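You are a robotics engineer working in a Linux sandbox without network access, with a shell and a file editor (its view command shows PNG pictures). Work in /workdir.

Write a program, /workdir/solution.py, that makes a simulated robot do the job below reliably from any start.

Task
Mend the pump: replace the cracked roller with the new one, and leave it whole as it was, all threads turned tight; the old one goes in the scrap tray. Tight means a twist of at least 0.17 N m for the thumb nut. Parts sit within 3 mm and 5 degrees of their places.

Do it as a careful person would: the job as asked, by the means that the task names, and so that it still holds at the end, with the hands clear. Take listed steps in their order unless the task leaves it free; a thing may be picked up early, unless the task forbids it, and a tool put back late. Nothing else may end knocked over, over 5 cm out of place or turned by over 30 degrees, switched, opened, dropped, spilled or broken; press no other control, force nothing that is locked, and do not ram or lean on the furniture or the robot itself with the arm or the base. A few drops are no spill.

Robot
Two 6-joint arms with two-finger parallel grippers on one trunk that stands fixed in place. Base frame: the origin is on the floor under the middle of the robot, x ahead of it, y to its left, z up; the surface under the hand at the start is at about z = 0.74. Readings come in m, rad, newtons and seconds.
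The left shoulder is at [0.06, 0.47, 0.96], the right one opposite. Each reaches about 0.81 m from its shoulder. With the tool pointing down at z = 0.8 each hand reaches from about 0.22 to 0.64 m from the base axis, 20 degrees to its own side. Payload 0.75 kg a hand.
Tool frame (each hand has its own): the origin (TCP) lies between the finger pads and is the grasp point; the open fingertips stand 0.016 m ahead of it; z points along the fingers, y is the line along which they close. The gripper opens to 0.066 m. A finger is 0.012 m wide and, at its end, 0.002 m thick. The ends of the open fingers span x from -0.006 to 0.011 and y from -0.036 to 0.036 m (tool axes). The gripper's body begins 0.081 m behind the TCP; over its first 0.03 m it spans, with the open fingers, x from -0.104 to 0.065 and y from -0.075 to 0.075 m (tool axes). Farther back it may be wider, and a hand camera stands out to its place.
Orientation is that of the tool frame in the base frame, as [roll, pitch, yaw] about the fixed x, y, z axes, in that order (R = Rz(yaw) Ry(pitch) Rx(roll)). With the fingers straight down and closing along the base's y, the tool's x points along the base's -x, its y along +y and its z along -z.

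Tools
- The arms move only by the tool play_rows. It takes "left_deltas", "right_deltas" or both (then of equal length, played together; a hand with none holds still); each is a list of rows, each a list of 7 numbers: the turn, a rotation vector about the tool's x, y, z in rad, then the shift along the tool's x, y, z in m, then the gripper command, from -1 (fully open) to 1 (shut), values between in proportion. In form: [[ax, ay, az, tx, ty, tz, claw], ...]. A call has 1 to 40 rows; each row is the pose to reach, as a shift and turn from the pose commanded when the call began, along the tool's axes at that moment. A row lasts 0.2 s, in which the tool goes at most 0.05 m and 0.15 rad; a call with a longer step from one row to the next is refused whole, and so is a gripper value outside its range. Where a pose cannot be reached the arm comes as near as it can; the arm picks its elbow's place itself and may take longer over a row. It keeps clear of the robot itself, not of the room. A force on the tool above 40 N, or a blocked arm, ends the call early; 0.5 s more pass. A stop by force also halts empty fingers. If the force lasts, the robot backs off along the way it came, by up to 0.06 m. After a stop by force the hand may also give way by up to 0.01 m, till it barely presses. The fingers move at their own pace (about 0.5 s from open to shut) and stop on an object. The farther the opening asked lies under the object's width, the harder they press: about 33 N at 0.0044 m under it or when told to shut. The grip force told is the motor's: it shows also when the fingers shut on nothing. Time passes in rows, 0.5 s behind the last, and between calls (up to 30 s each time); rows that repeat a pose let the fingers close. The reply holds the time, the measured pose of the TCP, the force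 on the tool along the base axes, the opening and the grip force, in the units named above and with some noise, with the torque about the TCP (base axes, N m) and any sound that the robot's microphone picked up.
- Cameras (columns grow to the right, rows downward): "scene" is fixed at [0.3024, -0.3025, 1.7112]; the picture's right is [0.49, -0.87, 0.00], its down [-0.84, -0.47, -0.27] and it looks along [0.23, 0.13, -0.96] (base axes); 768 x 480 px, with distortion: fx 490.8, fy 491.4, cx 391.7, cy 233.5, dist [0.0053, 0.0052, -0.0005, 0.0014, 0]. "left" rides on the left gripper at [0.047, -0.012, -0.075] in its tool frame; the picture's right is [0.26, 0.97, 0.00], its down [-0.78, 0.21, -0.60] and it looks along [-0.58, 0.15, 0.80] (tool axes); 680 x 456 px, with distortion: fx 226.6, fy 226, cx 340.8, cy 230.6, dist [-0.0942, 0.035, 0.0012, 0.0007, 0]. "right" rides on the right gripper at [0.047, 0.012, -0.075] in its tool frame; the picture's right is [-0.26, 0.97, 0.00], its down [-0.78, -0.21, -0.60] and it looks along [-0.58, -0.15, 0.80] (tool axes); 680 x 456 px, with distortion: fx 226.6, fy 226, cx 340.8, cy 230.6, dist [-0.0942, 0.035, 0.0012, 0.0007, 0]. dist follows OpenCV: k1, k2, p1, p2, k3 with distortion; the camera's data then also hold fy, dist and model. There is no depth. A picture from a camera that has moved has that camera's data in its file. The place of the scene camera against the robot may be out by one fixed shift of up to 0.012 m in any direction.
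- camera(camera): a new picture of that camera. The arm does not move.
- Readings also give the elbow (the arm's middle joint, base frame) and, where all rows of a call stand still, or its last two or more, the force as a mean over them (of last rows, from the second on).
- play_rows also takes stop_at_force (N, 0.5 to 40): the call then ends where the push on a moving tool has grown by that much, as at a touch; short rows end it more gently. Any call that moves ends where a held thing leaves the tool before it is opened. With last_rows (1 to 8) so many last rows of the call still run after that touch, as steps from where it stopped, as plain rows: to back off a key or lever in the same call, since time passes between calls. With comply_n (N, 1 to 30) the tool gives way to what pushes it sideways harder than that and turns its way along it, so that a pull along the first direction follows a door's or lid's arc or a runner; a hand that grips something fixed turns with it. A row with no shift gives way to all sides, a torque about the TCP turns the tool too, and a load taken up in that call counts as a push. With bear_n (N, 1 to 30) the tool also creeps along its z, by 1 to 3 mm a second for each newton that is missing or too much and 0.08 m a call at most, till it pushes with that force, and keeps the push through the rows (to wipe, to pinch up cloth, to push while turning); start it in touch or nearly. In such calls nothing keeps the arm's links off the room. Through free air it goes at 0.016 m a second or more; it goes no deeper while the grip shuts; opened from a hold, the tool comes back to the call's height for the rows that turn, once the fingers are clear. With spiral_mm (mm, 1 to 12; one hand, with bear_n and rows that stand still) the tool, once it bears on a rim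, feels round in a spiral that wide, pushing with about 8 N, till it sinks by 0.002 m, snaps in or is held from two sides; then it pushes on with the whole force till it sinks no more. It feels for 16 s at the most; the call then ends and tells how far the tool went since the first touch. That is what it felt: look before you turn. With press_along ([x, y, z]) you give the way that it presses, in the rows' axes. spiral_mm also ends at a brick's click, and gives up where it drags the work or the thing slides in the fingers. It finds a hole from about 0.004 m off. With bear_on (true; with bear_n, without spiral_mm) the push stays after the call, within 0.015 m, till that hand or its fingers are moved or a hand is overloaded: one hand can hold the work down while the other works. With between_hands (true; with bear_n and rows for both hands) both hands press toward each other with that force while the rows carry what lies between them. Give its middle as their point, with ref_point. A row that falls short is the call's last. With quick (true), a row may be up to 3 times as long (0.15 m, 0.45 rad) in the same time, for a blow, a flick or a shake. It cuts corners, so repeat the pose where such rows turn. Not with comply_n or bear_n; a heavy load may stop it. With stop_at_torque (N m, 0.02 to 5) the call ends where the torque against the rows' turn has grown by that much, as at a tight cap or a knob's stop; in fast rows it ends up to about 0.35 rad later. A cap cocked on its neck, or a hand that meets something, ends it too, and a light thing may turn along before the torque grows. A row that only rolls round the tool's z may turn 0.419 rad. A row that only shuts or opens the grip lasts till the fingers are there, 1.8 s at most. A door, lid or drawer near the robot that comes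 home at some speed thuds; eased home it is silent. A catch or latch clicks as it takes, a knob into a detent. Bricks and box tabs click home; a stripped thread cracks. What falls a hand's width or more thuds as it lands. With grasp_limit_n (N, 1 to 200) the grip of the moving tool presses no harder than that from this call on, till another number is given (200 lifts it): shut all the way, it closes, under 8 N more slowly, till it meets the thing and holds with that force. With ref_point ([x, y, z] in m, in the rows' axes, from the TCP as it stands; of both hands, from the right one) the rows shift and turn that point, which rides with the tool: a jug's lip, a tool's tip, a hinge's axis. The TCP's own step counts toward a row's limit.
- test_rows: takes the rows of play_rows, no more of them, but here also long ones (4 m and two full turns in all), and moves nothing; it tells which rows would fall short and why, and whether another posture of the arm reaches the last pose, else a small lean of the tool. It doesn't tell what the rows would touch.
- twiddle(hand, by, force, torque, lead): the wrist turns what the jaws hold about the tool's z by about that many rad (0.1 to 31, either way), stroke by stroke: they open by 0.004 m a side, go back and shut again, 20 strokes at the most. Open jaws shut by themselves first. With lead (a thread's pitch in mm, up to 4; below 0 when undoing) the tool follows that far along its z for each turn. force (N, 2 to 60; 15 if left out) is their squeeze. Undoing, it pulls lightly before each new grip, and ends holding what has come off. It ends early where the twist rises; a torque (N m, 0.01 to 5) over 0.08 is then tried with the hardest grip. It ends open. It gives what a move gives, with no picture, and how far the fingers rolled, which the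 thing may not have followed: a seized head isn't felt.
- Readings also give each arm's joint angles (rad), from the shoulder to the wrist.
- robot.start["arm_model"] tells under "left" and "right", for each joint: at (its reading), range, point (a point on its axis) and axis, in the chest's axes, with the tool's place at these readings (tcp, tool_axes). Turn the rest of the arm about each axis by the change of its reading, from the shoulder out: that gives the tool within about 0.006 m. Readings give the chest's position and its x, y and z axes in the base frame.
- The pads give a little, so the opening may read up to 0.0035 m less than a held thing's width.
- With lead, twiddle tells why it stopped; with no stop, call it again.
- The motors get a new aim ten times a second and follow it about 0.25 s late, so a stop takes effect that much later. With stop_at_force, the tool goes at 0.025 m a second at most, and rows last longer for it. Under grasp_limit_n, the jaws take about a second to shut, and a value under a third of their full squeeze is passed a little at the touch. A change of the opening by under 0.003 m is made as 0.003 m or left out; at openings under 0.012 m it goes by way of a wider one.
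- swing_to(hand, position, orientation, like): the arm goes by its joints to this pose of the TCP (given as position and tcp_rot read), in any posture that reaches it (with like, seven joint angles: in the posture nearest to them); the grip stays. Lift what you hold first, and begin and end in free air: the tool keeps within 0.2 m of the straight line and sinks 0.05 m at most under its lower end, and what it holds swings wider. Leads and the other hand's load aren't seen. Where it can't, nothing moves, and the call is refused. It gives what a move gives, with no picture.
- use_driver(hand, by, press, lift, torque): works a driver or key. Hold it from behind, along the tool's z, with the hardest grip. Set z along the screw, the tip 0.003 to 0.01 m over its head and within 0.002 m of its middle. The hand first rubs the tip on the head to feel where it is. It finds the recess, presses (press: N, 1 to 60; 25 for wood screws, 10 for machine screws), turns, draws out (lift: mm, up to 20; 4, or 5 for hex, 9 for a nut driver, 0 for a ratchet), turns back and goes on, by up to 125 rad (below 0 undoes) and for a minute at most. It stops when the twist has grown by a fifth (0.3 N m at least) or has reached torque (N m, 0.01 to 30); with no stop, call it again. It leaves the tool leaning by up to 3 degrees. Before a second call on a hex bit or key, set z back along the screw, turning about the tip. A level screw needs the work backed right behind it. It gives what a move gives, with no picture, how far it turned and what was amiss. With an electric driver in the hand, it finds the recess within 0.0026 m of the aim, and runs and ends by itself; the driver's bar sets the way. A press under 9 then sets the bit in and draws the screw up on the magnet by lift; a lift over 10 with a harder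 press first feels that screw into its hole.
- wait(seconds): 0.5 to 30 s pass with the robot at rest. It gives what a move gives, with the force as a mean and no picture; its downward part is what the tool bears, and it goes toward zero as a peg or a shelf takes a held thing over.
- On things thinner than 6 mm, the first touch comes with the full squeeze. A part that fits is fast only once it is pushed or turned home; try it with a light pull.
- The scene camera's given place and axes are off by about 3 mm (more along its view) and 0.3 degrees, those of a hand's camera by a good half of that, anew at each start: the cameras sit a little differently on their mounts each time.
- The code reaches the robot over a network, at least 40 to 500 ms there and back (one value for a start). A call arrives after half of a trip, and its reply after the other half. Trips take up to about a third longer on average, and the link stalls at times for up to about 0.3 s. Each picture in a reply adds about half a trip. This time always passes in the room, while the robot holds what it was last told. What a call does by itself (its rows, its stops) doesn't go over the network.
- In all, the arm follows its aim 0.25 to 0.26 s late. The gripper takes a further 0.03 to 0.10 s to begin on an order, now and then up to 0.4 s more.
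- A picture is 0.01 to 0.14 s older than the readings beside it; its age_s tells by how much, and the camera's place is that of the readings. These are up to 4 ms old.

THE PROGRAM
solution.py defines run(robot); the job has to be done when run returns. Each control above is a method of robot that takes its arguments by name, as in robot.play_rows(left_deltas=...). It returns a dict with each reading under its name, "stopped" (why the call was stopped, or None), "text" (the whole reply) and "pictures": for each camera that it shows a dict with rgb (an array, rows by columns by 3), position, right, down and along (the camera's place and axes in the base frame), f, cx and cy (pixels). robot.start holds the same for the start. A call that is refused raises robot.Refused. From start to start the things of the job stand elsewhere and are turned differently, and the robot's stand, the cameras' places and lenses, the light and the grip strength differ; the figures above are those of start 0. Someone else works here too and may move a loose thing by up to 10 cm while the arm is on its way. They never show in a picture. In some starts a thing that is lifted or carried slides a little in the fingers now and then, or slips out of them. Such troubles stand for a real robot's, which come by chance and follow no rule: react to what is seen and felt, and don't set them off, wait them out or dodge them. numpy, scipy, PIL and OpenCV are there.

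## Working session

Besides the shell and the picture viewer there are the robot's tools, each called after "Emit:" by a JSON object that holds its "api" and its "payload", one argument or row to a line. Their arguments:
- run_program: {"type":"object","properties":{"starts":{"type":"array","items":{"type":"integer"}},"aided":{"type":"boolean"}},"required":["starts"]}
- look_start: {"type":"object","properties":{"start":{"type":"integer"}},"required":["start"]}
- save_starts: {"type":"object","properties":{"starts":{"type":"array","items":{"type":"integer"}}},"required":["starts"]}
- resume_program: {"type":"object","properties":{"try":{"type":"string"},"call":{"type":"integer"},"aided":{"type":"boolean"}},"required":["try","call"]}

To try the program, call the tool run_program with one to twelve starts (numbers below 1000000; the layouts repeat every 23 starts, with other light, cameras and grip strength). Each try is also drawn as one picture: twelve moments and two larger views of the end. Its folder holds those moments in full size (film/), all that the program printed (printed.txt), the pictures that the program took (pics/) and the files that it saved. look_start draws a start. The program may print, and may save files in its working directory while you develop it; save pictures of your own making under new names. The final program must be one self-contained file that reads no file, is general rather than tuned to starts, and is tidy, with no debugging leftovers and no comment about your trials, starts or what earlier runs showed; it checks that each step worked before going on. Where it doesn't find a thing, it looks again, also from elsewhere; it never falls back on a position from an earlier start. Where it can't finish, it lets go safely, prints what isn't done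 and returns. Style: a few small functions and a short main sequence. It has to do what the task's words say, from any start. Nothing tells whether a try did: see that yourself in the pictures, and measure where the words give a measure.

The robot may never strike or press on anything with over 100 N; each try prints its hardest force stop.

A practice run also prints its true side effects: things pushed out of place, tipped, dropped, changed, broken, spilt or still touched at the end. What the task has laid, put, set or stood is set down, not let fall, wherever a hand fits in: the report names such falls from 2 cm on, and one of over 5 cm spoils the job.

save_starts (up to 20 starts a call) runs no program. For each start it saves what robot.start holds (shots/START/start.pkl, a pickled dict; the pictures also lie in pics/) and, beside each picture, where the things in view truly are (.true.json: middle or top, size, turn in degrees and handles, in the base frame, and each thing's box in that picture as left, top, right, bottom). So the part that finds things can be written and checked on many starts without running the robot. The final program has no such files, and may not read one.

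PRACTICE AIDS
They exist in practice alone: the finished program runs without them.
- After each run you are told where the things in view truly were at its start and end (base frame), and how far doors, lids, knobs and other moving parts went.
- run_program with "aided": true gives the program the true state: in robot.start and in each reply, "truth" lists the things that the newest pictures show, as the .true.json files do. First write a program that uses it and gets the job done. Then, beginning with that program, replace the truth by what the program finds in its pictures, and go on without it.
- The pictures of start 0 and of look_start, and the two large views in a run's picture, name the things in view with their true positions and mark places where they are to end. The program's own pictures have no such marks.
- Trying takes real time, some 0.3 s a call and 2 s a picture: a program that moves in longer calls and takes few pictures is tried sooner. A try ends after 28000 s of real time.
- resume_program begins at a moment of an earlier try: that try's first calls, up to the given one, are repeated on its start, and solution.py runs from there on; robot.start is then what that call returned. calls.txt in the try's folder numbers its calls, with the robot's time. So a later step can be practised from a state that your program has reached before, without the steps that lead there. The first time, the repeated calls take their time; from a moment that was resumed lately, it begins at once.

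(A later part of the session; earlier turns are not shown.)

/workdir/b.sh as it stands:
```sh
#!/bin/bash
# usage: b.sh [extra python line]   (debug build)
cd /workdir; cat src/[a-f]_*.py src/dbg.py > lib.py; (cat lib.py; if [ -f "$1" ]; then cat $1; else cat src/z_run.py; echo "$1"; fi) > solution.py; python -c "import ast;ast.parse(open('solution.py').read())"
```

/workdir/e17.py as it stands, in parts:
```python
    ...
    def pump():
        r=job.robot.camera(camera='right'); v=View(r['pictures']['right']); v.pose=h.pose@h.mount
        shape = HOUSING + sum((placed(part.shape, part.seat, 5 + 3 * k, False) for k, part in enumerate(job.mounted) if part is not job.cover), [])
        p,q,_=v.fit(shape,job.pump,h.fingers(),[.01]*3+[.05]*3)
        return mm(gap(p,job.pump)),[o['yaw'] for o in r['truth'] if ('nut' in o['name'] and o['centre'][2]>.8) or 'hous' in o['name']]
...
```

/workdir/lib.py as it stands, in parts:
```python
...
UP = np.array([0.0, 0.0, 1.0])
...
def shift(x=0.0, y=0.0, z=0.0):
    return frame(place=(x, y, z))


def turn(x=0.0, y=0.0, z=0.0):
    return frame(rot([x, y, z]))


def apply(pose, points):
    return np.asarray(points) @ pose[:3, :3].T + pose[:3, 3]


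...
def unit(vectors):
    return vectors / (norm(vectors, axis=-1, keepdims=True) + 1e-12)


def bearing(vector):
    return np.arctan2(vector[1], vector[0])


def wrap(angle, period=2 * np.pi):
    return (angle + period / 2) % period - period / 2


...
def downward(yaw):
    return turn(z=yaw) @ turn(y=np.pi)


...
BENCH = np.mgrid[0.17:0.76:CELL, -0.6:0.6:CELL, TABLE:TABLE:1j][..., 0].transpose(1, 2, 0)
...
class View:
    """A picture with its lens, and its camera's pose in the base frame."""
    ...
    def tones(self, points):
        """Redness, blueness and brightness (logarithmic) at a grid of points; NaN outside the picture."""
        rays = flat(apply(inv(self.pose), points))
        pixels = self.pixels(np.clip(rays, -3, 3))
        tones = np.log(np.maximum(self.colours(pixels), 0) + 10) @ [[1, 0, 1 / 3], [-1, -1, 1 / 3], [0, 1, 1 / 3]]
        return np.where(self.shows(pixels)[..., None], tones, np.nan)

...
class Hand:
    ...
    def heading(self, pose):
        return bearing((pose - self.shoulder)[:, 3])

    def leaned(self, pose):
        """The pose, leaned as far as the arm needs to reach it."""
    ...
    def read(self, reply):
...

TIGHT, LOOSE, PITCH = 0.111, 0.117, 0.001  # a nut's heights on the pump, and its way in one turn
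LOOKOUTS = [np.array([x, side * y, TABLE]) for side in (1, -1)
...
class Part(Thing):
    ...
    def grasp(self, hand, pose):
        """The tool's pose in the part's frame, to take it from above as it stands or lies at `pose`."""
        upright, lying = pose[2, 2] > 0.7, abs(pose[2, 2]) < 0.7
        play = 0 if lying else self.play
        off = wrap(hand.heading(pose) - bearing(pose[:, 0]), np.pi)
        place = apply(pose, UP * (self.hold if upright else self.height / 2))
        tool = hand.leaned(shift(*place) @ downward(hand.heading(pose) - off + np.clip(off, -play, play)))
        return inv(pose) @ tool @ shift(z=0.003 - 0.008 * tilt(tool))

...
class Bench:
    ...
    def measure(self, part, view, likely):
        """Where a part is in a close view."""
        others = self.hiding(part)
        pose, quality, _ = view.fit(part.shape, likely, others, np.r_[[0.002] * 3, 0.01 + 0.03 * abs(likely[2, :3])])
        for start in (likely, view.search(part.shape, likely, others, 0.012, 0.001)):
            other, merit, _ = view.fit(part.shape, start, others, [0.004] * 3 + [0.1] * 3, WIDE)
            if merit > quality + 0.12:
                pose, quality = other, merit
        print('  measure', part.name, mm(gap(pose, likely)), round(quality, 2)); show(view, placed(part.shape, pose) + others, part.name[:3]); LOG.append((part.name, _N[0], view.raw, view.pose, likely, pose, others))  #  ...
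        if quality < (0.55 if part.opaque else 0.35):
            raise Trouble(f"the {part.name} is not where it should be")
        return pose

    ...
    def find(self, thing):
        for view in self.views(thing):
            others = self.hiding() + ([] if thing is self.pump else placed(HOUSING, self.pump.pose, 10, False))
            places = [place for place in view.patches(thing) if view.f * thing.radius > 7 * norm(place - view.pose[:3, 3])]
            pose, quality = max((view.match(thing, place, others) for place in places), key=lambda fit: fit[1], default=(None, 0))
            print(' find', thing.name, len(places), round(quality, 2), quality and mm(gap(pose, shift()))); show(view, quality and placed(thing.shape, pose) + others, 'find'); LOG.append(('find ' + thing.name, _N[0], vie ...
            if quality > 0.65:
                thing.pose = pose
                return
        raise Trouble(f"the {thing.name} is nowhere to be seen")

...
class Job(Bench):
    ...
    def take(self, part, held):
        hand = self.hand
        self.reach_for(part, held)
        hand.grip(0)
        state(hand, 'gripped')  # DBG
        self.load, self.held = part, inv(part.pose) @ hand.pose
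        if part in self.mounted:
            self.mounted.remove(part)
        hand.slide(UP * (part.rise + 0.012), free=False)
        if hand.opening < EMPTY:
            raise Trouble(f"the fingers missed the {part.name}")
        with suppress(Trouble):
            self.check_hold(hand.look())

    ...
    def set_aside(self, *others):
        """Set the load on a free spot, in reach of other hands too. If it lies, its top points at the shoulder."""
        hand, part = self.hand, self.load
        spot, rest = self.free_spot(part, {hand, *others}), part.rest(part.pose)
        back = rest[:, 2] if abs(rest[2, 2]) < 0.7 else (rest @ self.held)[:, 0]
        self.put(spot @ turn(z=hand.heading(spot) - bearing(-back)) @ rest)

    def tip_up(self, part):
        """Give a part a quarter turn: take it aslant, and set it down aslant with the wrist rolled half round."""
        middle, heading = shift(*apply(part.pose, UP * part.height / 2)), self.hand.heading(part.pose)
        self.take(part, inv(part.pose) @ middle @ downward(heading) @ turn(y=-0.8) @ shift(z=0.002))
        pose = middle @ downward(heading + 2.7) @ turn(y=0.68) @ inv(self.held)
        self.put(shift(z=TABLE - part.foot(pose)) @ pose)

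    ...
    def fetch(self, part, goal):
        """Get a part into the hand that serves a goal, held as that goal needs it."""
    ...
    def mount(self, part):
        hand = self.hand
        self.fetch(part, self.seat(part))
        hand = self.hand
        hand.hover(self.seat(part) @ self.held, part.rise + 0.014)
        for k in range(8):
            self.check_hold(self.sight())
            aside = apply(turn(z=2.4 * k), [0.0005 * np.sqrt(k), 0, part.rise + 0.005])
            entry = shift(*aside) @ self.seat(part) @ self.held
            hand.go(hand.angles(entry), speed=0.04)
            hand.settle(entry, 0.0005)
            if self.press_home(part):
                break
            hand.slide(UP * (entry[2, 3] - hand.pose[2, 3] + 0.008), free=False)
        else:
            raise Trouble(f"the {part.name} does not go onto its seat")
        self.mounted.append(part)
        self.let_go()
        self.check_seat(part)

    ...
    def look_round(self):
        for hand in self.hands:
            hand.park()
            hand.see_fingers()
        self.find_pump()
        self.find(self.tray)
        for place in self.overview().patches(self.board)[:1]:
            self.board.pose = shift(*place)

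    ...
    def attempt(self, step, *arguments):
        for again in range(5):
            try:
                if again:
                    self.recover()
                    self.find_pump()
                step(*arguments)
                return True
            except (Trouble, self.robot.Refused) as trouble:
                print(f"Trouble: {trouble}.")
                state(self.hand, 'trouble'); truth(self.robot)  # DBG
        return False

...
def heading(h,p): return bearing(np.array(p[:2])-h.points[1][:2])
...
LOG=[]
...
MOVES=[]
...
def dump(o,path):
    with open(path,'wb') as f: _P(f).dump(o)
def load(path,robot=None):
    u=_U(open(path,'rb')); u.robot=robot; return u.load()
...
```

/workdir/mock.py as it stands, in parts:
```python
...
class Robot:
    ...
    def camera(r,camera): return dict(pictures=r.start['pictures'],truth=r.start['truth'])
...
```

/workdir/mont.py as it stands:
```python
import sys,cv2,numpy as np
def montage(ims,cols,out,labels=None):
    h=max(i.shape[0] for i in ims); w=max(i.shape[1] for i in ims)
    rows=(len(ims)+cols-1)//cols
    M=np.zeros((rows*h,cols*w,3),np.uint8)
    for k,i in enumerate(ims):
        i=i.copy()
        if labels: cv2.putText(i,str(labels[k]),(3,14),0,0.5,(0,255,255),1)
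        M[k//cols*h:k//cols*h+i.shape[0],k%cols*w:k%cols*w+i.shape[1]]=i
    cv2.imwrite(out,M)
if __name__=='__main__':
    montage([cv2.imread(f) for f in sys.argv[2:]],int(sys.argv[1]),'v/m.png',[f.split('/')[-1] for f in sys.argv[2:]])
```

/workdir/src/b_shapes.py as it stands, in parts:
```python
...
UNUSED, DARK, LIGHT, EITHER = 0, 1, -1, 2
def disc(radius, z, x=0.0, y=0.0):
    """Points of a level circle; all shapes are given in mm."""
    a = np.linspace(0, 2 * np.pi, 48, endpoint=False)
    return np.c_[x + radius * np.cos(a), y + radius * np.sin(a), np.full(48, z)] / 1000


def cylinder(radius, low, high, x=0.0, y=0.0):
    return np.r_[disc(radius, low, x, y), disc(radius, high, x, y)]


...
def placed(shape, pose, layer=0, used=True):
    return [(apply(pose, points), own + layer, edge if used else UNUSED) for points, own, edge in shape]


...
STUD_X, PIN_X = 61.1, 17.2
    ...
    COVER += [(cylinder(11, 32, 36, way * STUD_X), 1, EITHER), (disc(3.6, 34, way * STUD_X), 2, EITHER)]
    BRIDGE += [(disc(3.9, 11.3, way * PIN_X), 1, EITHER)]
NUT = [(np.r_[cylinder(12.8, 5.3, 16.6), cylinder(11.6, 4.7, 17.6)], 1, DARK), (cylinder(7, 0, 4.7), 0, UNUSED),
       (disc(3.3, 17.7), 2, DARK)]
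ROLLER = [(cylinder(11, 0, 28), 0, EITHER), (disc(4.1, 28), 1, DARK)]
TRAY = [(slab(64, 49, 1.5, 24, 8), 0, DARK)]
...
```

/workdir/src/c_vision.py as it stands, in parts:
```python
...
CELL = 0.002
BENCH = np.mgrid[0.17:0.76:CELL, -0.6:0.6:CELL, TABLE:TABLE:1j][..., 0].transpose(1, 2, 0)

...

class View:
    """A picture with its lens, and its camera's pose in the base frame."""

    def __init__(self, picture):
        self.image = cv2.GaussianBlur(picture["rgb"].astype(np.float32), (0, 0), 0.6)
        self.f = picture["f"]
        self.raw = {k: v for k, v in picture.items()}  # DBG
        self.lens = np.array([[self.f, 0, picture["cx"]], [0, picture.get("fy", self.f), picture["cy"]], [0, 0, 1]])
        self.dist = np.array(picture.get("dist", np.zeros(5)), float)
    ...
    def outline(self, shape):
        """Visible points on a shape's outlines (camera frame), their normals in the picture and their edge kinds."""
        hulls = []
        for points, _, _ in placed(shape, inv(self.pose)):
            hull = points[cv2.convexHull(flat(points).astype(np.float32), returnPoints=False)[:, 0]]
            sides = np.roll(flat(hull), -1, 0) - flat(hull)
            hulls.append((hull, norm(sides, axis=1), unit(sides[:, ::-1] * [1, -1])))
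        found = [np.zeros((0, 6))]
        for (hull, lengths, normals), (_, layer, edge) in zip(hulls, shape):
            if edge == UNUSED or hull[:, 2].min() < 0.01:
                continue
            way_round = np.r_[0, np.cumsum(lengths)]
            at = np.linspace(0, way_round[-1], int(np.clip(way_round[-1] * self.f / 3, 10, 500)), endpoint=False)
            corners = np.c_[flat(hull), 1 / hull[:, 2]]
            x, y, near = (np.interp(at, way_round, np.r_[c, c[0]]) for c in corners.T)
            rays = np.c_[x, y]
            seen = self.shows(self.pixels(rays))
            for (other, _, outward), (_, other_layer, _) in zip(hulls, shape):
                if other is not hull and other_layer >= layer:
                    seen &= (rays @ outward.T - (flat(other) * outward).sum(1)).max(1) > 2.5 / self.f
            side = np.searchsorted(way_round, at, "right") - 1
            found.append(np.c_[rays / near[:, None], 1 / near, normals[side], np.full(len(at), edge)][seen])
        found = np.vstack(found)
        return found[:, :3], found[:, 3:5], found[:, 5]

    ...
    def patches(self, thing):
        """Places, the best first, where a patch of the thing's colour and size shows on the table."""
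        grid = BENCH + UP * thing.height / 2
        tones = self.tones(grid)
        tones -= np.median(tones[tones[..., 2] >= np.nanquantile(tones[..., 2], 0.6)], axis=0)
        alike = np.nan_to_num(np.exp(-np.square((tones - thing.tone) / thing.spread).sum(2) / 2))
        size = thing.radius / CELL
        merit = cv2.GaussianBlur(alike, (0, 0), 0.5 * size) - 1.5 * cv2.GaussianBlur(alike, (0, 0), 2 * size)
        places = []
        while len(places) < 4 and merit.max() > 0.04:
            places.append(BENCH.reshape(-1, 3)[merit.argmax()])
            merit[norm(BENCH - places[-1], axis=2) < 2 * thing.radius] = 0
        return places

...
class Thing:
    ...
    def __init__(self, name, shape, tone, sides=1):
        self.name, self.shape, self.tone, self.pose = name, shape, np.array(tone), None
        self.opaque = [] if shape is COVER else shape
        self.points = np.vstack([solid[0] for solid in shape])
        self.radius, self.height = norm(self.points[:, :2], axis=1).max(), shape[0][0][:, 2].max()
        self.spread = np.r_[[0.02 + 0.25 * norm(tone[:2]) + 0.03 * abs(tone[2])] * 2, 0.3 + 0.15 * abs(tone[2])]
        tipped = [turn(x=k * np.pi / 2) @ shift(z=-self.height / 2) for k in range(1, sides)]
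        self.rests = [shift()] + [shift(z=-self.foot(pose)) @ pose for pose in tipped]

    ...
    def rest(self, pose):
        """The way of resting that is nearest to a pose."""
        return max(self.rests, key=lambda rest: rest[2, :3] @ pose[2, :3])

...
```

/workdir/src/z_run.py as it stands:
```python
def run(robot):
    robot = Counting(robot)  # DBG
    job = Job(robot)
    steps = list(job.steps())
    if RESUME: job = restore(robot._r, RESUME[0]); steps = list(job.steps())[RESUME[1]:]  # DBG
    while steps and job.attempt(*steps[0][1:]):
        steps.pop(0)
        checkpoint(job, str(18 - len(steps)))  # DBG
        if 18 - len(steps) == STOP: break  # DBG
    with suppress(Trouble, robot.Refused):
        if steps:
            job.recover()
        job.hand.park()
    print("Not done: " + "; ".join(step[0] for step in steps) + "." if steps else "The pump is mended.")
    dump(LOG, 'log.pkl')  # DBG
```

Emit:
{"api": "run_program", "payload": {
  "starts": [4,0],
  "aided": true
}}

```text
start 4: the program ran to its end; ended at 206 s after 95 calls; force stops 1, the hardest at 40 N; side effects: none; picture: runs/025_start4/film.png
truly, at the start (base frame, m): dosing pump housing middle [0.455, -0.143, 0.801], turned -126.0 degrees; pump roller middle [0.47, -0.132, 0.82], turned -126.0 degrees; new roller middle [0.636, 0.119, 0.751], turned -94.0 degrees; roller bridge middle [0.46, -0.146, 0.84], turned -126.0 degrees; pump cover middle [0.46, -0.146, 0.841], turned -126.0 degrees; thumb nut middle [0.496, -0.097, 0.86], turned -126.0 degrees; thumb nut middle [0.425, -0.196, 0.86], turned -126.0 degrees; cracked roller middle [0.45, -0.16, 0.82], turned -126.0 degrees; scrap tray top [0.629, -0.381, 0.744], turned -110.0 degrees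; doser spares board middle [0.568, 0.155, 0.75], turned -93.0 degrees
truly, at the end (base frame, m): dosing pump housing middle [0.455, -0.143, 0.801], turned -126.0 degrees; pump roller middle [0.47, -0.132, 0.82], turned -126.0 degrees; new roller middle [0.654, 0.116, 0.751], turned -91.0 degrees; roller bridge middle [0.46, -0.146, 0.84], turned -126.0 degrees; pump cover middle [0.46, -0.146, 0.841], turned -126.0 degrees; thumb nut middle [0.496, -0.097, 0.86], turned -126.0 degrees; thumb nut middle [0.425, -0.196, 0.86], turned -126.0 degrees; cracked roller middle [0.45, -0.16, 0.82], turned -126.0 degrees; scrap tray top [0.629, -0.381, 0.744], turned -110.0 degrees; scrap tray middle [0.629, -0.381, 0.752], turned -110.0 degrees
 commanded pose is now the measured one.
trouble t 148.1 p [645.8 114.7 762.8] op 0.0472 F [ 5.8 -3.4  3. ] M [ 0.06 -0.08 -0.03] gf 0.2 ['stops so far: 1, the hardest at 40 N', 'stopped in row 5 (left hand): the force on the tool passed its limit at 40 N (the readings are from after the stop); the commanded pose is now the measured one']
   T dosing pump housing [0.455, -0.143, 0.801] -126.0 0;   T pump roller [0.47, -0.132, 0.82] -126.0 0;   T new roller [0.647, 0.117, 0.751] -92.0 90;   T roller bridge [0.46, -0.146, 0.84] -126.0 0;   T pump cover [0.46, -0.146, 0.841] -126.0 0;   T thumb nut [0.496, -0.097, 0.86] -126.0 0;   T thumb nut [0.425, -0.196, 0.86] -126.0 0;   T cracked roller [0.45, -0.16, 0.82] -126.0 0;   T doser spares board [0.584, 0.145, 0.75] -92.0 0;   T doser leaflet [0.822, -0.025, 0.873] -80.0 0;   T scrap tray [0.629, -0.381, 0.752] -110.0 0;
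 find pump 2 0.94 [ 466.6 -151.   741.2][-0.  -0.  54.6]
PUMP [ 466.6 -151.   740. ][ 0.   0.  54.6]
 find new roller 2 0.63 [638.9 113.6 749.7][69.8 68.4 68.4]
 find new roller 2 0.68 [638.5 113.5 750.6][70.  68.2 68.2]
  measure new roller [0.1 1.5 0.9][-0.  -0.   0.1] 0.75
    miss [  3.1   0.9 -12.6][-0.8 -1.   0.2]
    miss [ -0.8   2.2 -11.7][-0.7  0.1  0. ]
    miss [ -1.    2.4 -11.8][-0.7  0.3 -0. ]
    miss [ -1.4   2.6 -11.4][-0.6  0.6 -0.2]
    miss [ -2.2   2.9 -11.4][-0.9  0.9 -0.2]
    miss [ -2.6   3.1 -11.5][-1.   1.4 -0.2]
Trouble: something is in the fingers' way.
trouble t 195.1 p [654.8 111.7 763.9] op 0.0472 F [-10.7   4.4  13.8] M [-0.2  -0.18  0.02] gf 0.0 ['stops so far: 1, the hardest at 40 N']
   T dosing pump housing [0.455, -0.143, 0.801] -126.0 0;   T pump roller [0.47, -0.132, 0.82] -126.0 0;   T new roller [0.654, 0.116, 0.751] -91.0 90;   T roller bridge [0.46, -0.146, 0.84] -126.0 0;   T pump cover [0.46, -0.146, 0.841] -126.0 0;   T thumb nut [0.496, -0.097, 0.86] -126.0 0;   T thumb nut [0.425, -0.196, 0.86] -126.0 0;   T cracked roller [0.45, -0.16, 0.82] -126.0 0;   T doser spares board [0.59, 0.141, 0.75] -91.0 0;   T doser leaflet [0.822, -0.025, 0.873] -80.0 0;   T scrap tray [0.629, -0.381, 0.752] -110.0 0;
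Not done: lay the new roller ready; unscrew a thumb nut; take it off; unscrew a thumb nut; take it off; take off the cover; take off the bridge; tell which roller is cracked; put it in the scrap tray; mount the new roller; mount the bridge; mount the cover; set a thumb nut on; turn it tight; set a thumb nut on; turn it tight; check the scrap tray.

start 0: the program ran to its end; ended at 463 s after 178 calls; force stops 0; side effects: none; picture: runs/025_start0/film.png
truly, at the start (base frame, m): dosing pump housing middle [0.529, -0.137, 0.801], turned -117.0 degrees; pump roller middle [0.542, -0.125, 0.82], turned -117.0 degrees; new roller middle [0.587, 0.146, 0.762], turned 110.0 degrees; roller bridge middle [0.534, -0.14, 0.84], turned -117.0 degrees; pump cover middle [0.534, -0.14, 0.841], turned -117.0 degrees; thumb nut middle [0.562, -0.086, 0.86], turned -117.0 degrees; thumb nut middle [0.506, -0.195, 0.86], turned -117.0 degrees; cracked roller middle [0.526, -0.156, 0.82], turned -117.0 degrees; scrap tray top [0.516, -0.374, 0.744], turned -91.0 degrees; doser spares board middle [0.546, 0.141, 0.75], turned -78.0 degrees; scrap tray middle [0.516, -0.374, 0.752], turned -91.0 degrees
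truly, at the end (base frame, m): dosing pump housing middle [0.529, -0.137, 0.801], turned -117.0 degrees; pump roller middle [0.542, -0.125, 0.82], turned -117.0 degrees; new roller middle [0.324, -0.002, 0.754], turned 79.0 degrees; roller bridge middle [0.534, -0.14, 0.84], turned -117.0 degrees; pump cover middle [0.534, -0.14, 0.841], turned -117.0 degrees; thumb nut middle [0.562, -0.086, 0.86], turned -117.0 degrees; thumb nut middle [0.506, -0.195, 0.86], turned -117.0 degrees; cracked roller middle [0.526, -0.156, 0.82], turned -117.0 degrees; scrap tray top [0.516, -0.374, 0.744], turned -91.0 degrees; scrap tray middle [0.516, -0.374, 0.752], turned -91.0 degrees
 120.1]
 find new roller 4 0.64 [ 704.5 -263.6  749.9][ 12.6 121.  121. ]
 find new roller 0 0 0
 find new roller 0 0 0
 find new roller 0 0 0
 find new roller 0 0 0
Trouble: the new roller is nowhere to be seen.
trouble t 344.8 p [256.3 -60.4 930.5] op 0.066 F [-3.5 -8.8 -4. ] M [ 0.34 -0.23  0.02] gf 0.1 []
   T dosing pump housing [0.529, -0.137, 0.801] -117.0 0;   T pump roller [0.542, -0.125, 0.82] -117.0 0;   T new roller [0.324, -0.002, 0.754] 79.0 0;   T roller bridge [0.534, -0.14, 0.84] -117.0 0;   T pump cover [0.534, -0.14, 0.841] -117.0 0;   T thumb nut [0.562, -0.086, 0.86] -117.0 0;   T thumb nut [0.506, -0.195, 0.86] -117.0 0;   T cracked roller [0.526, -0.156, 0.82] -117.0 0;   T doser spares board [0.546, 0.141, 0.75] -78.0 0;
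 find pump 4 0.81 [ 541.8 -139.7  741.6][-0.  0. 63.]
PUMP [ 541.8 -139.7  740. ][ 0.  0. 63.]
 find new roller 3 0.61 [ 715.5 -284.   738.9][ 0.  -0.  89.5]
 find new roller 3 0.58 [ 708.5 -270.2  750.4][90.  -0.4 -0.4]
 find new roller 3 0.61 [ 718.1 -285.9  737.9][-0.  -0.  89.9]
 find new roller 2 0.64 [ 721.5 -269.9  752.8][89.9 -4.2 -4.2]
 find new roller 1 0.53 [ 720.4 -267.9  750.3][90.  -3.4 -3.4]
 find new roller 1 0.43 [688.2  36.1 750.7][90.  1.  1.]
 find new roller 0 0 0
 find new roller 0 0 0
 find new roller 0 0 0
 find new roller 0 0 0
 find new roller 0 0 0
 find new roller 1 0.47 [ 718.3 -285.3  739.9][ -0.    0.  164.9]
 find new roller 4 0.55 [ 707.6 -274.   749.8][89.5 11.4 11.4]
 find new roller 0 0 0
 find new roller 0 0 0
 find new roller 0 0 0
 find new roller 0 0 0
Trouble: the new roller is nowhere to be seen.
trouble t 455.3 p [256.7 -60.1 935.5] op 0.066 F [ -5.5 -11.9  -3.1] M [ 0.32 -0.24 -0.02] gf 0.1 []
   T dosing pump housing [0.529, -0.137, 0.801] -117.0 0;   T pump roller [0.542, -0.125, 0.82] -117.0 0;   T new roller [0.324, -0.002, 0.754] 79.0 0;   T roller bridge [0.534, -0.14, 0.84] -117.0 0;   T pump cover [0.534, -0.14, 0.841] -117.0 0;   T thumb nut [0.562, -0.086, 0.86] -117.0 0;   T thumb nut [0.506, -0.195, 0.86] -117.0 0;   T cracked roller [0.526, -0.156, 0.82] -117.0 0;   T doser spares board [0.546, 0.141, 0.75] -78.0 0;
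Not done: lay the new roller ready; unscrew a thumb nut; take it off; unscrew a thumb nut; take it off; take off the cover; take off the bridge; tell which roller is cracked; put it in the scrap tray; mount the new roller; mount the bridge; mount the cover; set a thumb nut on; turn it tight; set a thumb nut on; turn it tight; check the scrap tray.
```

```bash
cd /workdir && grep -v '^   T' runs/025_start4/printed.txt | cut -c1-150 | head -32; echo; grep -v '^   T' runs/025_start0/printed.txt | cut -c1-150 | head -32; cat > m.sh <<'E'
#!/bin/bash
# m.sh run cols scale n1 n2 ...
cd /workdir; r=$1; c=$2; s=$3; shift 3; f=""; for n in "$@"; do f="$f $(ls runs/$r/d$(printf %03d $n)_*)"; done
python mont.py $c $f; python -c "
import cv2; im=cv2.imread('v/m.png'); cv2.imwrite('v/m.png',cv2.resize(im,None,fx=$s,fy=$s,interpolation=cv2.INTER_AREA))"
E
chmod +x m.sh; ls runs/025_start4 | head -14; ls runs/025_start0 | head -16
```

```text
left fingers [-0.1 -1.3  1.4][ 0. -0.  0.] 0.94
right fingers [ 3.2 -0.8  0.1][ 0.  0. -0.] 0.97
 find pump 2 0.93 [ 466.6 -151.   741.2][-0.  -0.  54.6]
PUMP [ 466.6 -151.   740. ][ 0.   0.  54.6]
 find scrap tray 1 0.86 [ 638.7 -387.   740.8][ 0.  -0.  70.1]
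== CHECKPOINT 1 call 10 t 12.2
  sight [ 5.2 -5.7  1.4][0.2 0.1 2.6] 0.94 chi 2
 find new roller 2 0.67 [627.6 115.8 750.8][71.1 66.3 66.3]
  measure new roller [-0.5  1.4  0.6][-0. -0.  0.] 0.8
    miss [  0.1   0.8 -24.9][-0.1  0.   0.2]
    miss [ -4.2   2.8 -12.3][ 0.5  1.  -0.2]
    miss [ -3.7   2.3 -11.2][0.2 1.1 0.1]
    miss [ -3.7   2.3 -11.5][0.1 0.9 0. ]
    miss [ -3.4   2.2 -10.9][0.1 0.8 0. ]
    miss [ -3.4   2.2 -10.9][ 0.1  0.9 -0. ]
Trouble: something is in the fingers' way.
trouble t 45.1 p [644.5 114.1 762.5] op 0.0464 F [ 15.7 -10.1  12.4] M [0.36 0.53 0.  ] gf 0.0 []
 find pump 2 0.94 [ 466.6 -151.   741.2][-0.  -0.  54.6]
PUMP [ 466.6 -151.   740. ][ 0.   0.  54.6]
 find new roller 2 0.62 [627.  116.1 751.1][70.7 67.1 67.1]
 find new roller 2 0.69 [705.2 133.4 750.9][90.  -3.4 -3.4]
  measure new roller [ 2.9 -0.6  6.6][ 8.8 -0.6 -3.6] 0.4
Trouble: the new roller is not where it should be.
trouble t 80.7 p [700.3 120.7 771.9] op 0.046 F [-13.8   7.9   0. ] M [-0.21 -0.24  0.03] gf 0.0 []
 find pump 2 0.93 [ 466.6 -151.   741.2][-0.  -0.  54.6]
PUMP [ 466.6 -151.   740. ][ 0.   0.  54.6]
 find new roller 4 0.75 [627.3 116.2 752.1][71.3 66.1 66.1]
  measure new roller [-0.5  1.1 -0.6][0.  0.1 0.7] 0.83
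    miss [ -0.3   1.8 -21.9][-0.2 -0.2  1. ]
    miss [  0.    0.9 -10.1][-0.2 -0.4 -0.1]
    miss [ -0.9   1.4 -10.3][-0.2  0.1 -0. ]
    miss [ -1.8   2.1 -10.5][-0.2  0.3 -0. ]

left fingers [0.2 0.1 2.4][ 0. -0. -0.] 0.93
right fingers [-2.4 -2.1 -2.5][ 0.  0. -0.] 0.88
 find pump 4 0.8 [ 541.8 -139.7  741.7][-0.  0. 63.]
PUMP [ 541.8 -139.7  740. ][ 0.  0. 63.]
 find scrap tray 1 0.88 [ 524.6 -373.9  736.2][-0.   0.  88.5]
== CHECKPOINT 1 call 10 t 17.9
  sight [ 7.7  1.5 -0.1][ 0.1 -0.2 -2.3] 0.97 chi 1
 find new roller 2 0.65 [ 715.5 -271.4  752.3][89.9 -6.  -6. ]
 find new roller 3 0.54 [ 704.2 -294.6  749.5][90.  -1.4 -1.4]
 find new roller 3 0.64 [ 699.3 -240.9  750.8][90.   1.3  1.3]
 find new roller 3 0.62 [ 703.9 -307.   753.2][90.   3.2  3.2]
  sight [10.9  6.3 -7.2][ 4.6 -2.2 -1.5] 0.82 chi 8
 find new roller 2 1.0 [595.4 149.5 743.3][  0.   -0.  165.1]
  measure new roller [-1.3 -0.3  2.5][0.1 0.  0.1] 0.86
    miss [ -3.1   1.6 -26.5][0.7 0.8 0.2]
    miss [ 0.4  1.4 -3.3][ 0.4 -0.3 -0.1]
    miss [-0.6  0.1  4.2][-0.1 -0.1 -0.1]
    miss [ 2.9 -0.7  6.2][-0.4 -0.9 -0.1]
    miss [ 1.1 -1.   7.3][-0.4 -0.4 -0. ]
    miss [-0.1 -0.5  2.7][-0.2 -0.1 -0.1]
gripped t 87.2 p [595.7 147.6 767.8] op 0.0207 F [13.  -7.8 -0.5] M [0.14 0.09 0.  ] gf 33.2 []
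  measure new roller [-1.2  0.3 -1.2][-0.  -0.2 -0. ] 0.8
  measure new roller [-0.4  0.4  0.7][-0.1  0.   0. ] 0.77
down t 102.1 p [331.9  -6.7 762.9] op 0.0207 F [-2.   3.5 -0.1] M [-0.19 -0.14 -0.01] gf 33.0 []
[ 0.1 -3.7  0.5][-1.3 -0.4 -0.5]
  measure new roller [ 0.3  0.  -0.3][-0.1  0.   0.1] 0.87
 find new roller 0 0 0
 find new roller 3 0.58 [ 702.1 -239.3  749.3][90.   1.5  1.5]
 find new roller 3 0.59 [ 710.  -285.1  738.6][ 0.  -0.  44.9]
 find new roller 4 0.66 [ 704.4 -305.2  752.7][90.   2.7  2.7]
  measure new roller [-0.5  0.6 -0.2][-0. -0.  0.] 0.34
Trouble: the new roller is not where it should be.
calls.txt
ck_1.pkl
d001_fingers.jpg
d002_fingers.jpg
d003_find.jpg
d004_find.jpg
d005_find.jpg
d006_new.jpg
d007_find.jpg
d008_find.jpg
d009_find.jpg
d010_new.jpg
d011_find.jpg
d012_find.jpg
calls.txt
ck_1.pkl
d001_fingers.jpg
d002_fingers.jpg
d003_find.jpg
d004_find.jpg
d005_find.jpg
d006_find.jpg
d007_find.jpg
d008_find.jpg
d009_sight.jpg
d010_find.jpg
d011_new.jpg
d012_new.jpg
d013_new.jpg
d014_new.jpg
```

View /workdir/runs/025_start4/film.png

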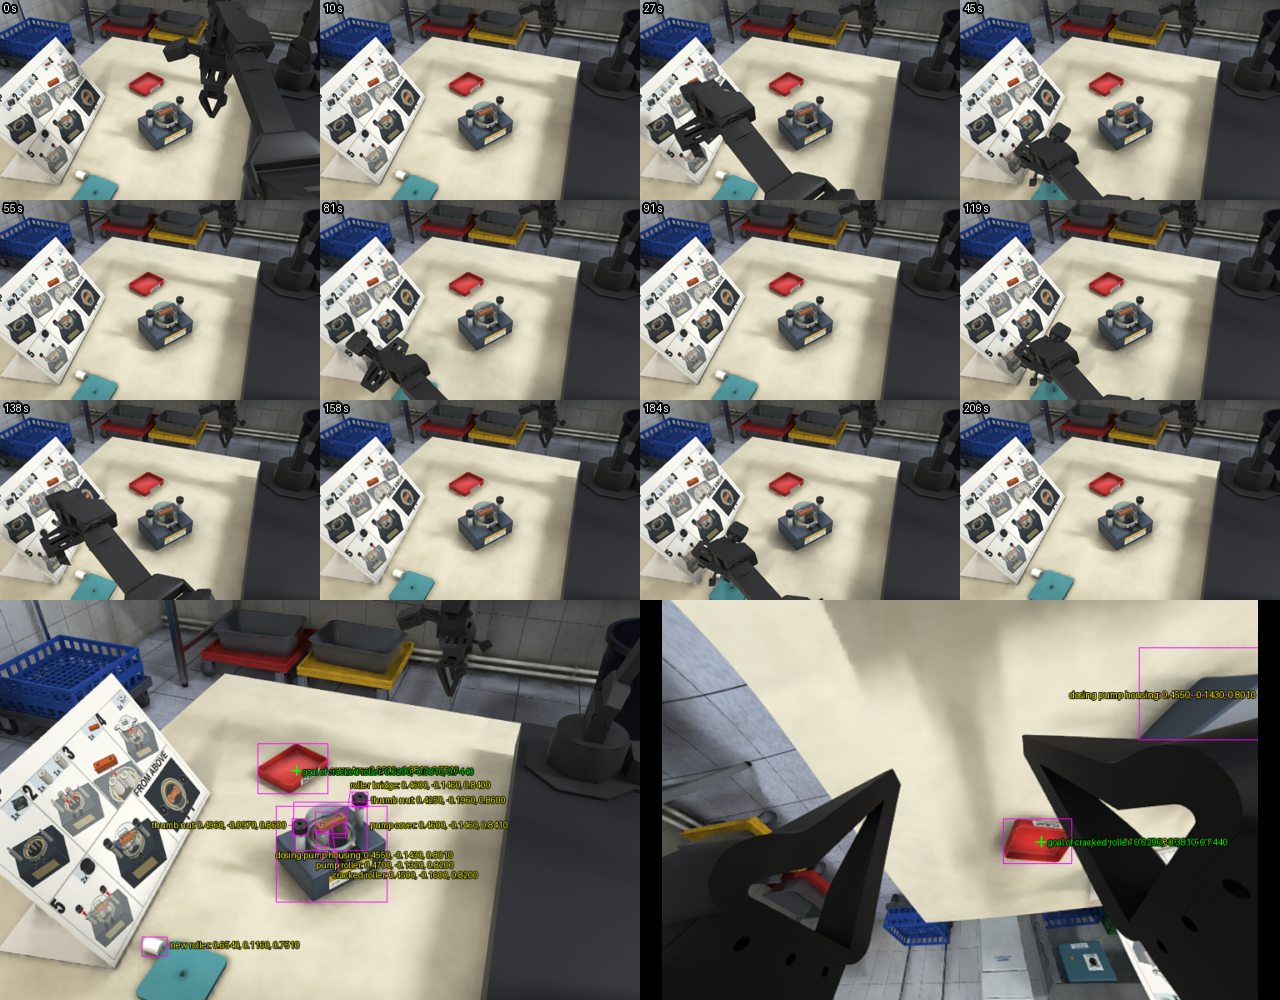

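```bash
cd /workdir && python - <<'E'
import cv2,glob
from mont import montage
f=[glob.glob(f'runs/025_start{s}/d{n:03d}_*')[0] for s,n in ((4,5),(4,6),(4,9),(0,9),(0,14),(0,15))]
montage([cv2.imread(x)[0:560,330:1030] for x in f],3,'v/m.png',f)
E
```

```text
(no output)
```

View /workdir/v/m.png

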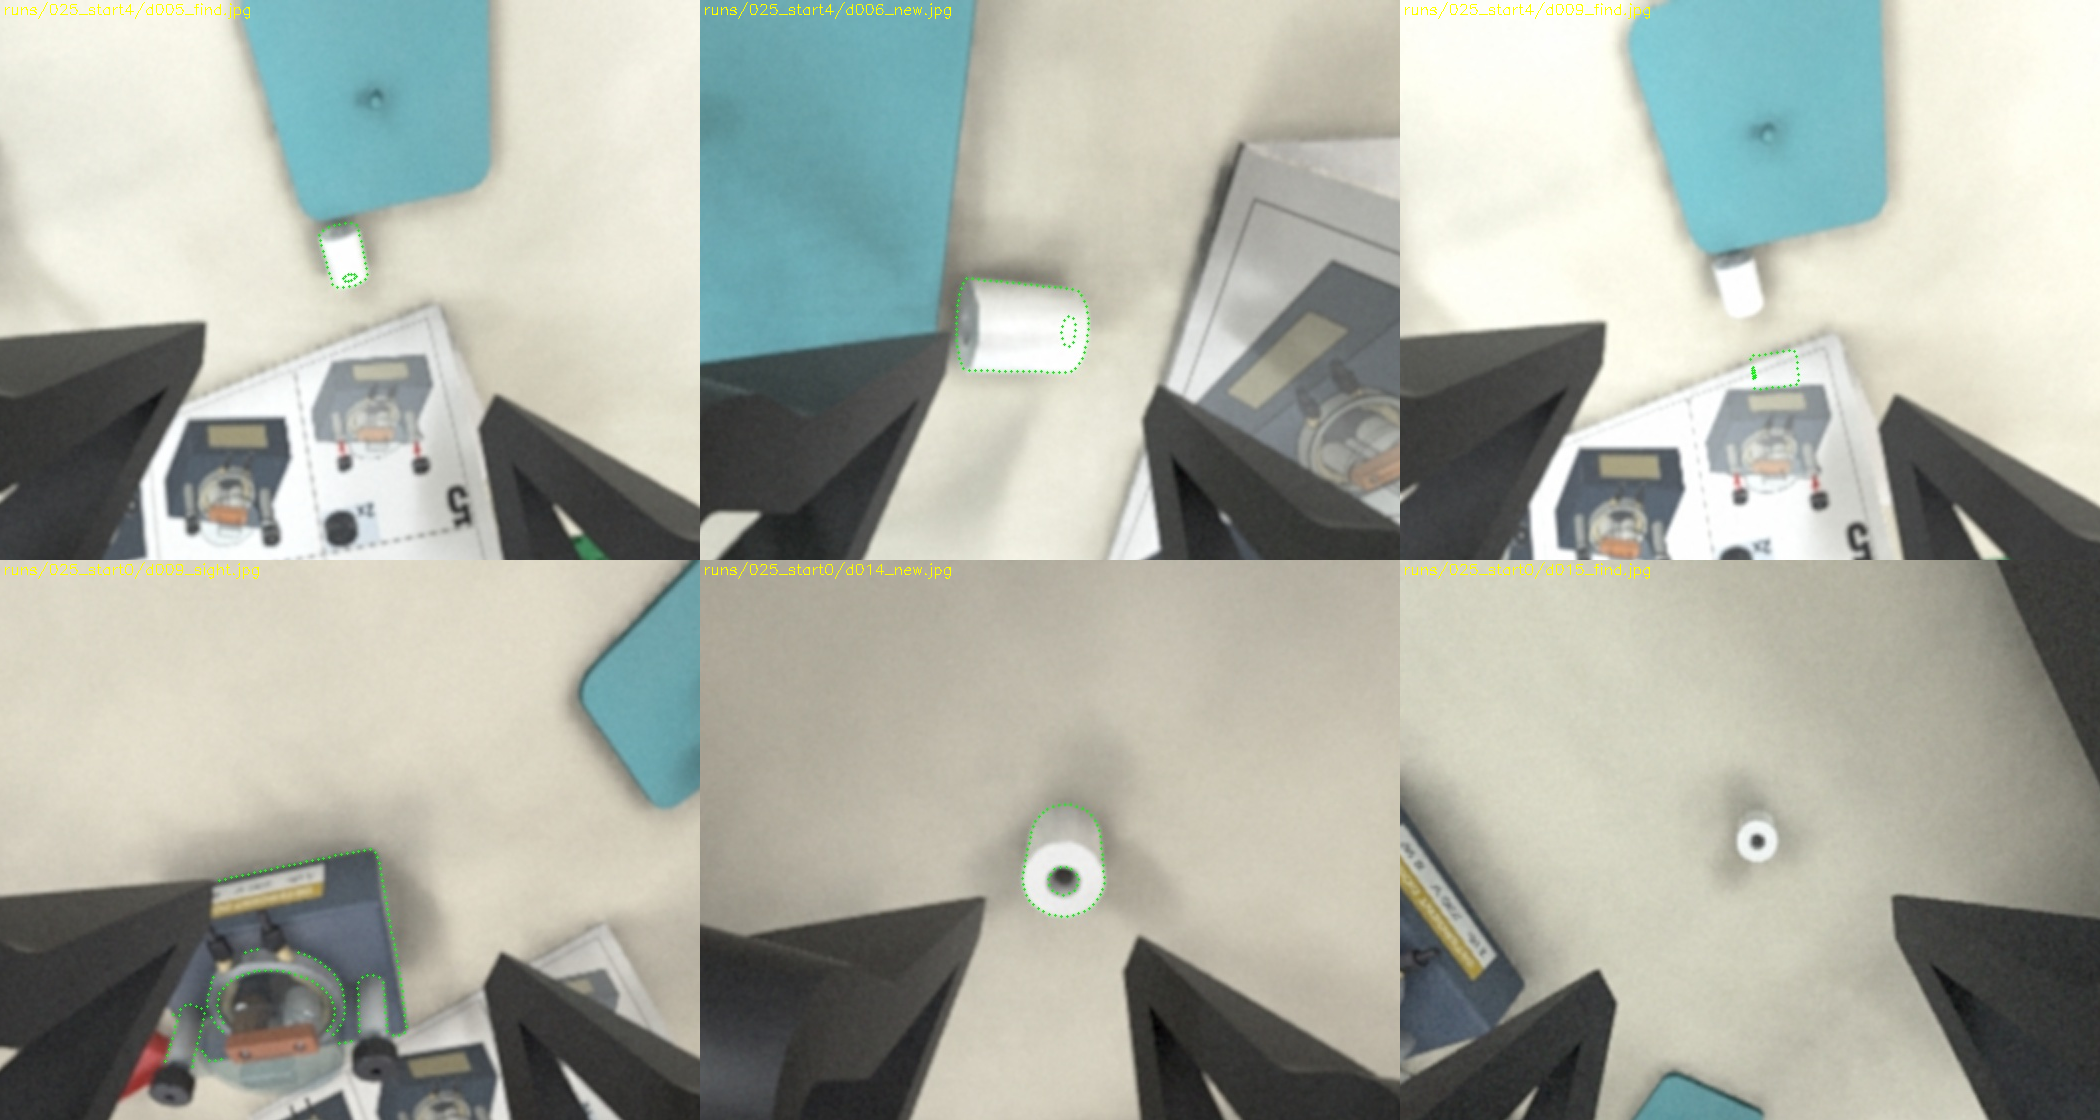

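```bash
cd /workdir && cat > t11.py <<'E'
from lib import *
def views(run):
    for name,n,raw,vp,likely,pose,others,*rest in load(f'runs/{run}/log.pkl'):
        v=View(raw); v.pose=vp; yield (name,n,v,likely,pose,others,*rest)
if __name__=='__main__':
  for run,ns,c in (('025_start0',(15,10,14),None),('025_start4',(5,9),None)):
    for name,n,v,likely,pose,others in views(run):
        if n not in ns: continue
        g=BENCH+UP*.02; t=v.tones(g); tb=np.median(t[t[...,2]>=np.nanquantile(t[...,2],.6)],axis=0)
        p={15:(.332,-.003),9:(.627,.116)}.get(n) or pose[:2,3]
        d=norm(BENCH[...,:2]-p,axis=2)
        print(run,n,'table',tb.round(2),'ring',np.nanmedian(t[(d>.02)&(d<.035)]-tb,axis=0).round(2),'in',np.nanquantile(t[d<.012]-tb,[.25,.5,.75],axis=0).T.round(2).tolist())
E
python t11.py
```

```text
025_start0 10 table [ 0.04 -0.11  5.22] ring [-0.52  0.15 -0.49] in [[-0.06, -0.04, -0.03], [0.09, 0.1, 0.1], [-0.22, 0.17, 0.23]]
025_start0 14 table [ 0.04 -0.11  5.1 ] ring [-0.   -0.01  0.05] in [[-0.04, -0.03, -0.03], [0.07, 0.1, 0.1], [0.06, 0.31, 0.38]]
025_start0 15 table [ 0.01 -0.11  5.23] ring [-0.   -0.01 -0.07] in [[-0.04, -0.03, -0.03], [0.05, 0.09, 0.1], [-0.2, 0.12, 0.27]]
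025_start4 5 table [ 0.01 -0.08  5.44] ring [-0.   -0.02 -0.19] in [[-0.06, -0.03, -0.01], [0.05, 0.08, 0.08], [-0.56, -0.16, 0.13]]
025_start4 9 table [ 0.01 -0.08  5.52] ring [ 0.   -0.02 -0.18] in [[-0.08, -0.03, -0.01], [0.08, 0.08, 0.09], [-0.67, -0.29, 0.06]]
```

```bash
cd /workdir && python - <<'E'
def sub(p,*pairs):
    s=open(p).read()
    for a,b in pairs:
        assert s.count(a)>=1,(p,a)
        s=s.replace(a,b)
    open(p,'w').write(s)
sub('src/b_shapes.py',
('''def cylinder(''','''def bore(radius, low, high, x=0.0, edge=DARK):
    """The two mouths of a hole, each of which shows from its own side only."""
    return [(disc(radius, low, x)[::-1], 2, edge), (disc(radius, high, x), 2, edge)]


def cylinder('''),
("BRIDGE += [(disc(3.9, 11.3, way * PIN_X), 1, EITHER)]","BRIDGE += bore(3.9, 0.2, 11.3, way * PIN_X, EITHER)"),
("(disc(4.1, 28), 1, DARK)]","*bore(3.9, 0, 28)]"))
sub('src/c_vision.py',
('''        hulls = []
        for points, _, _ in placed(shape, inv(self.pose)):
''','''        shape = [solid for solid in placed(shape, inv(self.pose)) if not averted(solid[0])]
        hulls = []
        for points, _, _ in shape:
'''),
('''class View:''','''def averted(points):
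    """Whether these points (camera frame) form a disc that does not face the camera."""
    return len(points) == 48 and unit(np.cross(points[16] - points[0], points[32] - points[0])) @ unit(points[0]) > -0.35


class View:'''),
("0.17:0.76:CELL","0.17:0.7:CELL"),
("- 1.5 * cv2.Gauss","- 1.1 * cv2.Gauss"),("merit.max() > 0.04","merit.max() > 0.02"),
("np.nan_to_num(np.exp(-np.square((tones - thing.tone)","np.nan_to_num(np.exp(-np.square((cv2.blur(tones, (3, 3)) - thing.tone)"),
("0.02 + 0.25 * norm","0.012 + 0.25 * norm"))
sub('src/e_job.py',
('''        upright, lying = pose[2, 2] > 0.7, abs(pose[2, 2]) < 0.7
        play = 0 if lying else self.play
        off = wrap(hand.heading(pose) - bearing(pose[:, 0]), np.pi)
        place = apply(pose, UP * (self.hold if upright else self.height / 2))
        tool = hand.leaned(shift(*place) @ downward(''','''        hold, play, square = (self.hold, self.play, 0) if pose[2, 2] > 0.7 else (self.height / 2, 0, np.pi / 2)
        off = wrap(hand.heading(pose) - bearing(pose[:, 0]) - square, np.pi)
        tool = hand.leaned(shift(*apply(pose, UP * hold)) @ downward('''),
("back = rest[:, 2] if abs(rest[2, 2]) < 0.7 else","back = (turn(z=0.4) @ rest)[:, 2] if abs(rest[2, 2]) < 0.7 else"),
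('''        self.take(part, inv(part.pose) @ middle @ downward(heading) @ turn(y=-0.8)''','''        off = wrap(heading - bearing(part.pose[:, 0]) - np.pi / 2, np.pi)
        self.take(part, inv(part.pose) @ middle @ downward(heading - off) @ turn(y=-0.8)'''),
("if quality > 0.65:\n                thing.pose","if quality > 0.74:\n                thing.pose"),
("self.board.pose = shift(*place)","self.board.pose = self.new.pose = shift(*place)"),
("pose, others))  # DBG","pose, others, self.robot.last.get('truth'), self.pump.pose))  # DBG"),
("for again in range(5)","for again in range(TRIES)"),
("TIGHT, LOOSE, PITCH =","TRIES = 5\nTIGHT, LOOSE, PITCH ="),
("        hand = self.hand\n        self.fetch(part","        self.fetch(part"))
sub('src/z_run.py',("dump(LOG, 'log.pkl')","dump(LOG, 'log.pkl'); dump(MOVES, 'moves.pkl')"))
E
cat > sub.py <<'E'
def sub(p,*pairs):
    s=open(p).read()
    for a,b in pairs:
        assert s.count(a)>=1,(p,a)
        s=s.replace(a,b)
    open(p,'w').write(s)
E
./b.sh "STOP=2;TRIES=2"; python - <<'E'
from lib import *
T=downward(0)@turn(y=-0.8); print(T[:3,:3])
T=downward(np.pi)@turn(y=0.68); print(T[:3,:3])
E
```

```text
[[-0.6967  0.      0.7174]
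 [ 0.      1.      0.    ]
 [-0.7174  0.     -0.6967]]
[[ 0.7776 -0.      0.6288]
 [-0.     -1.     -0.    ]
 [ 0.6288  0.     -0.7776]]
```

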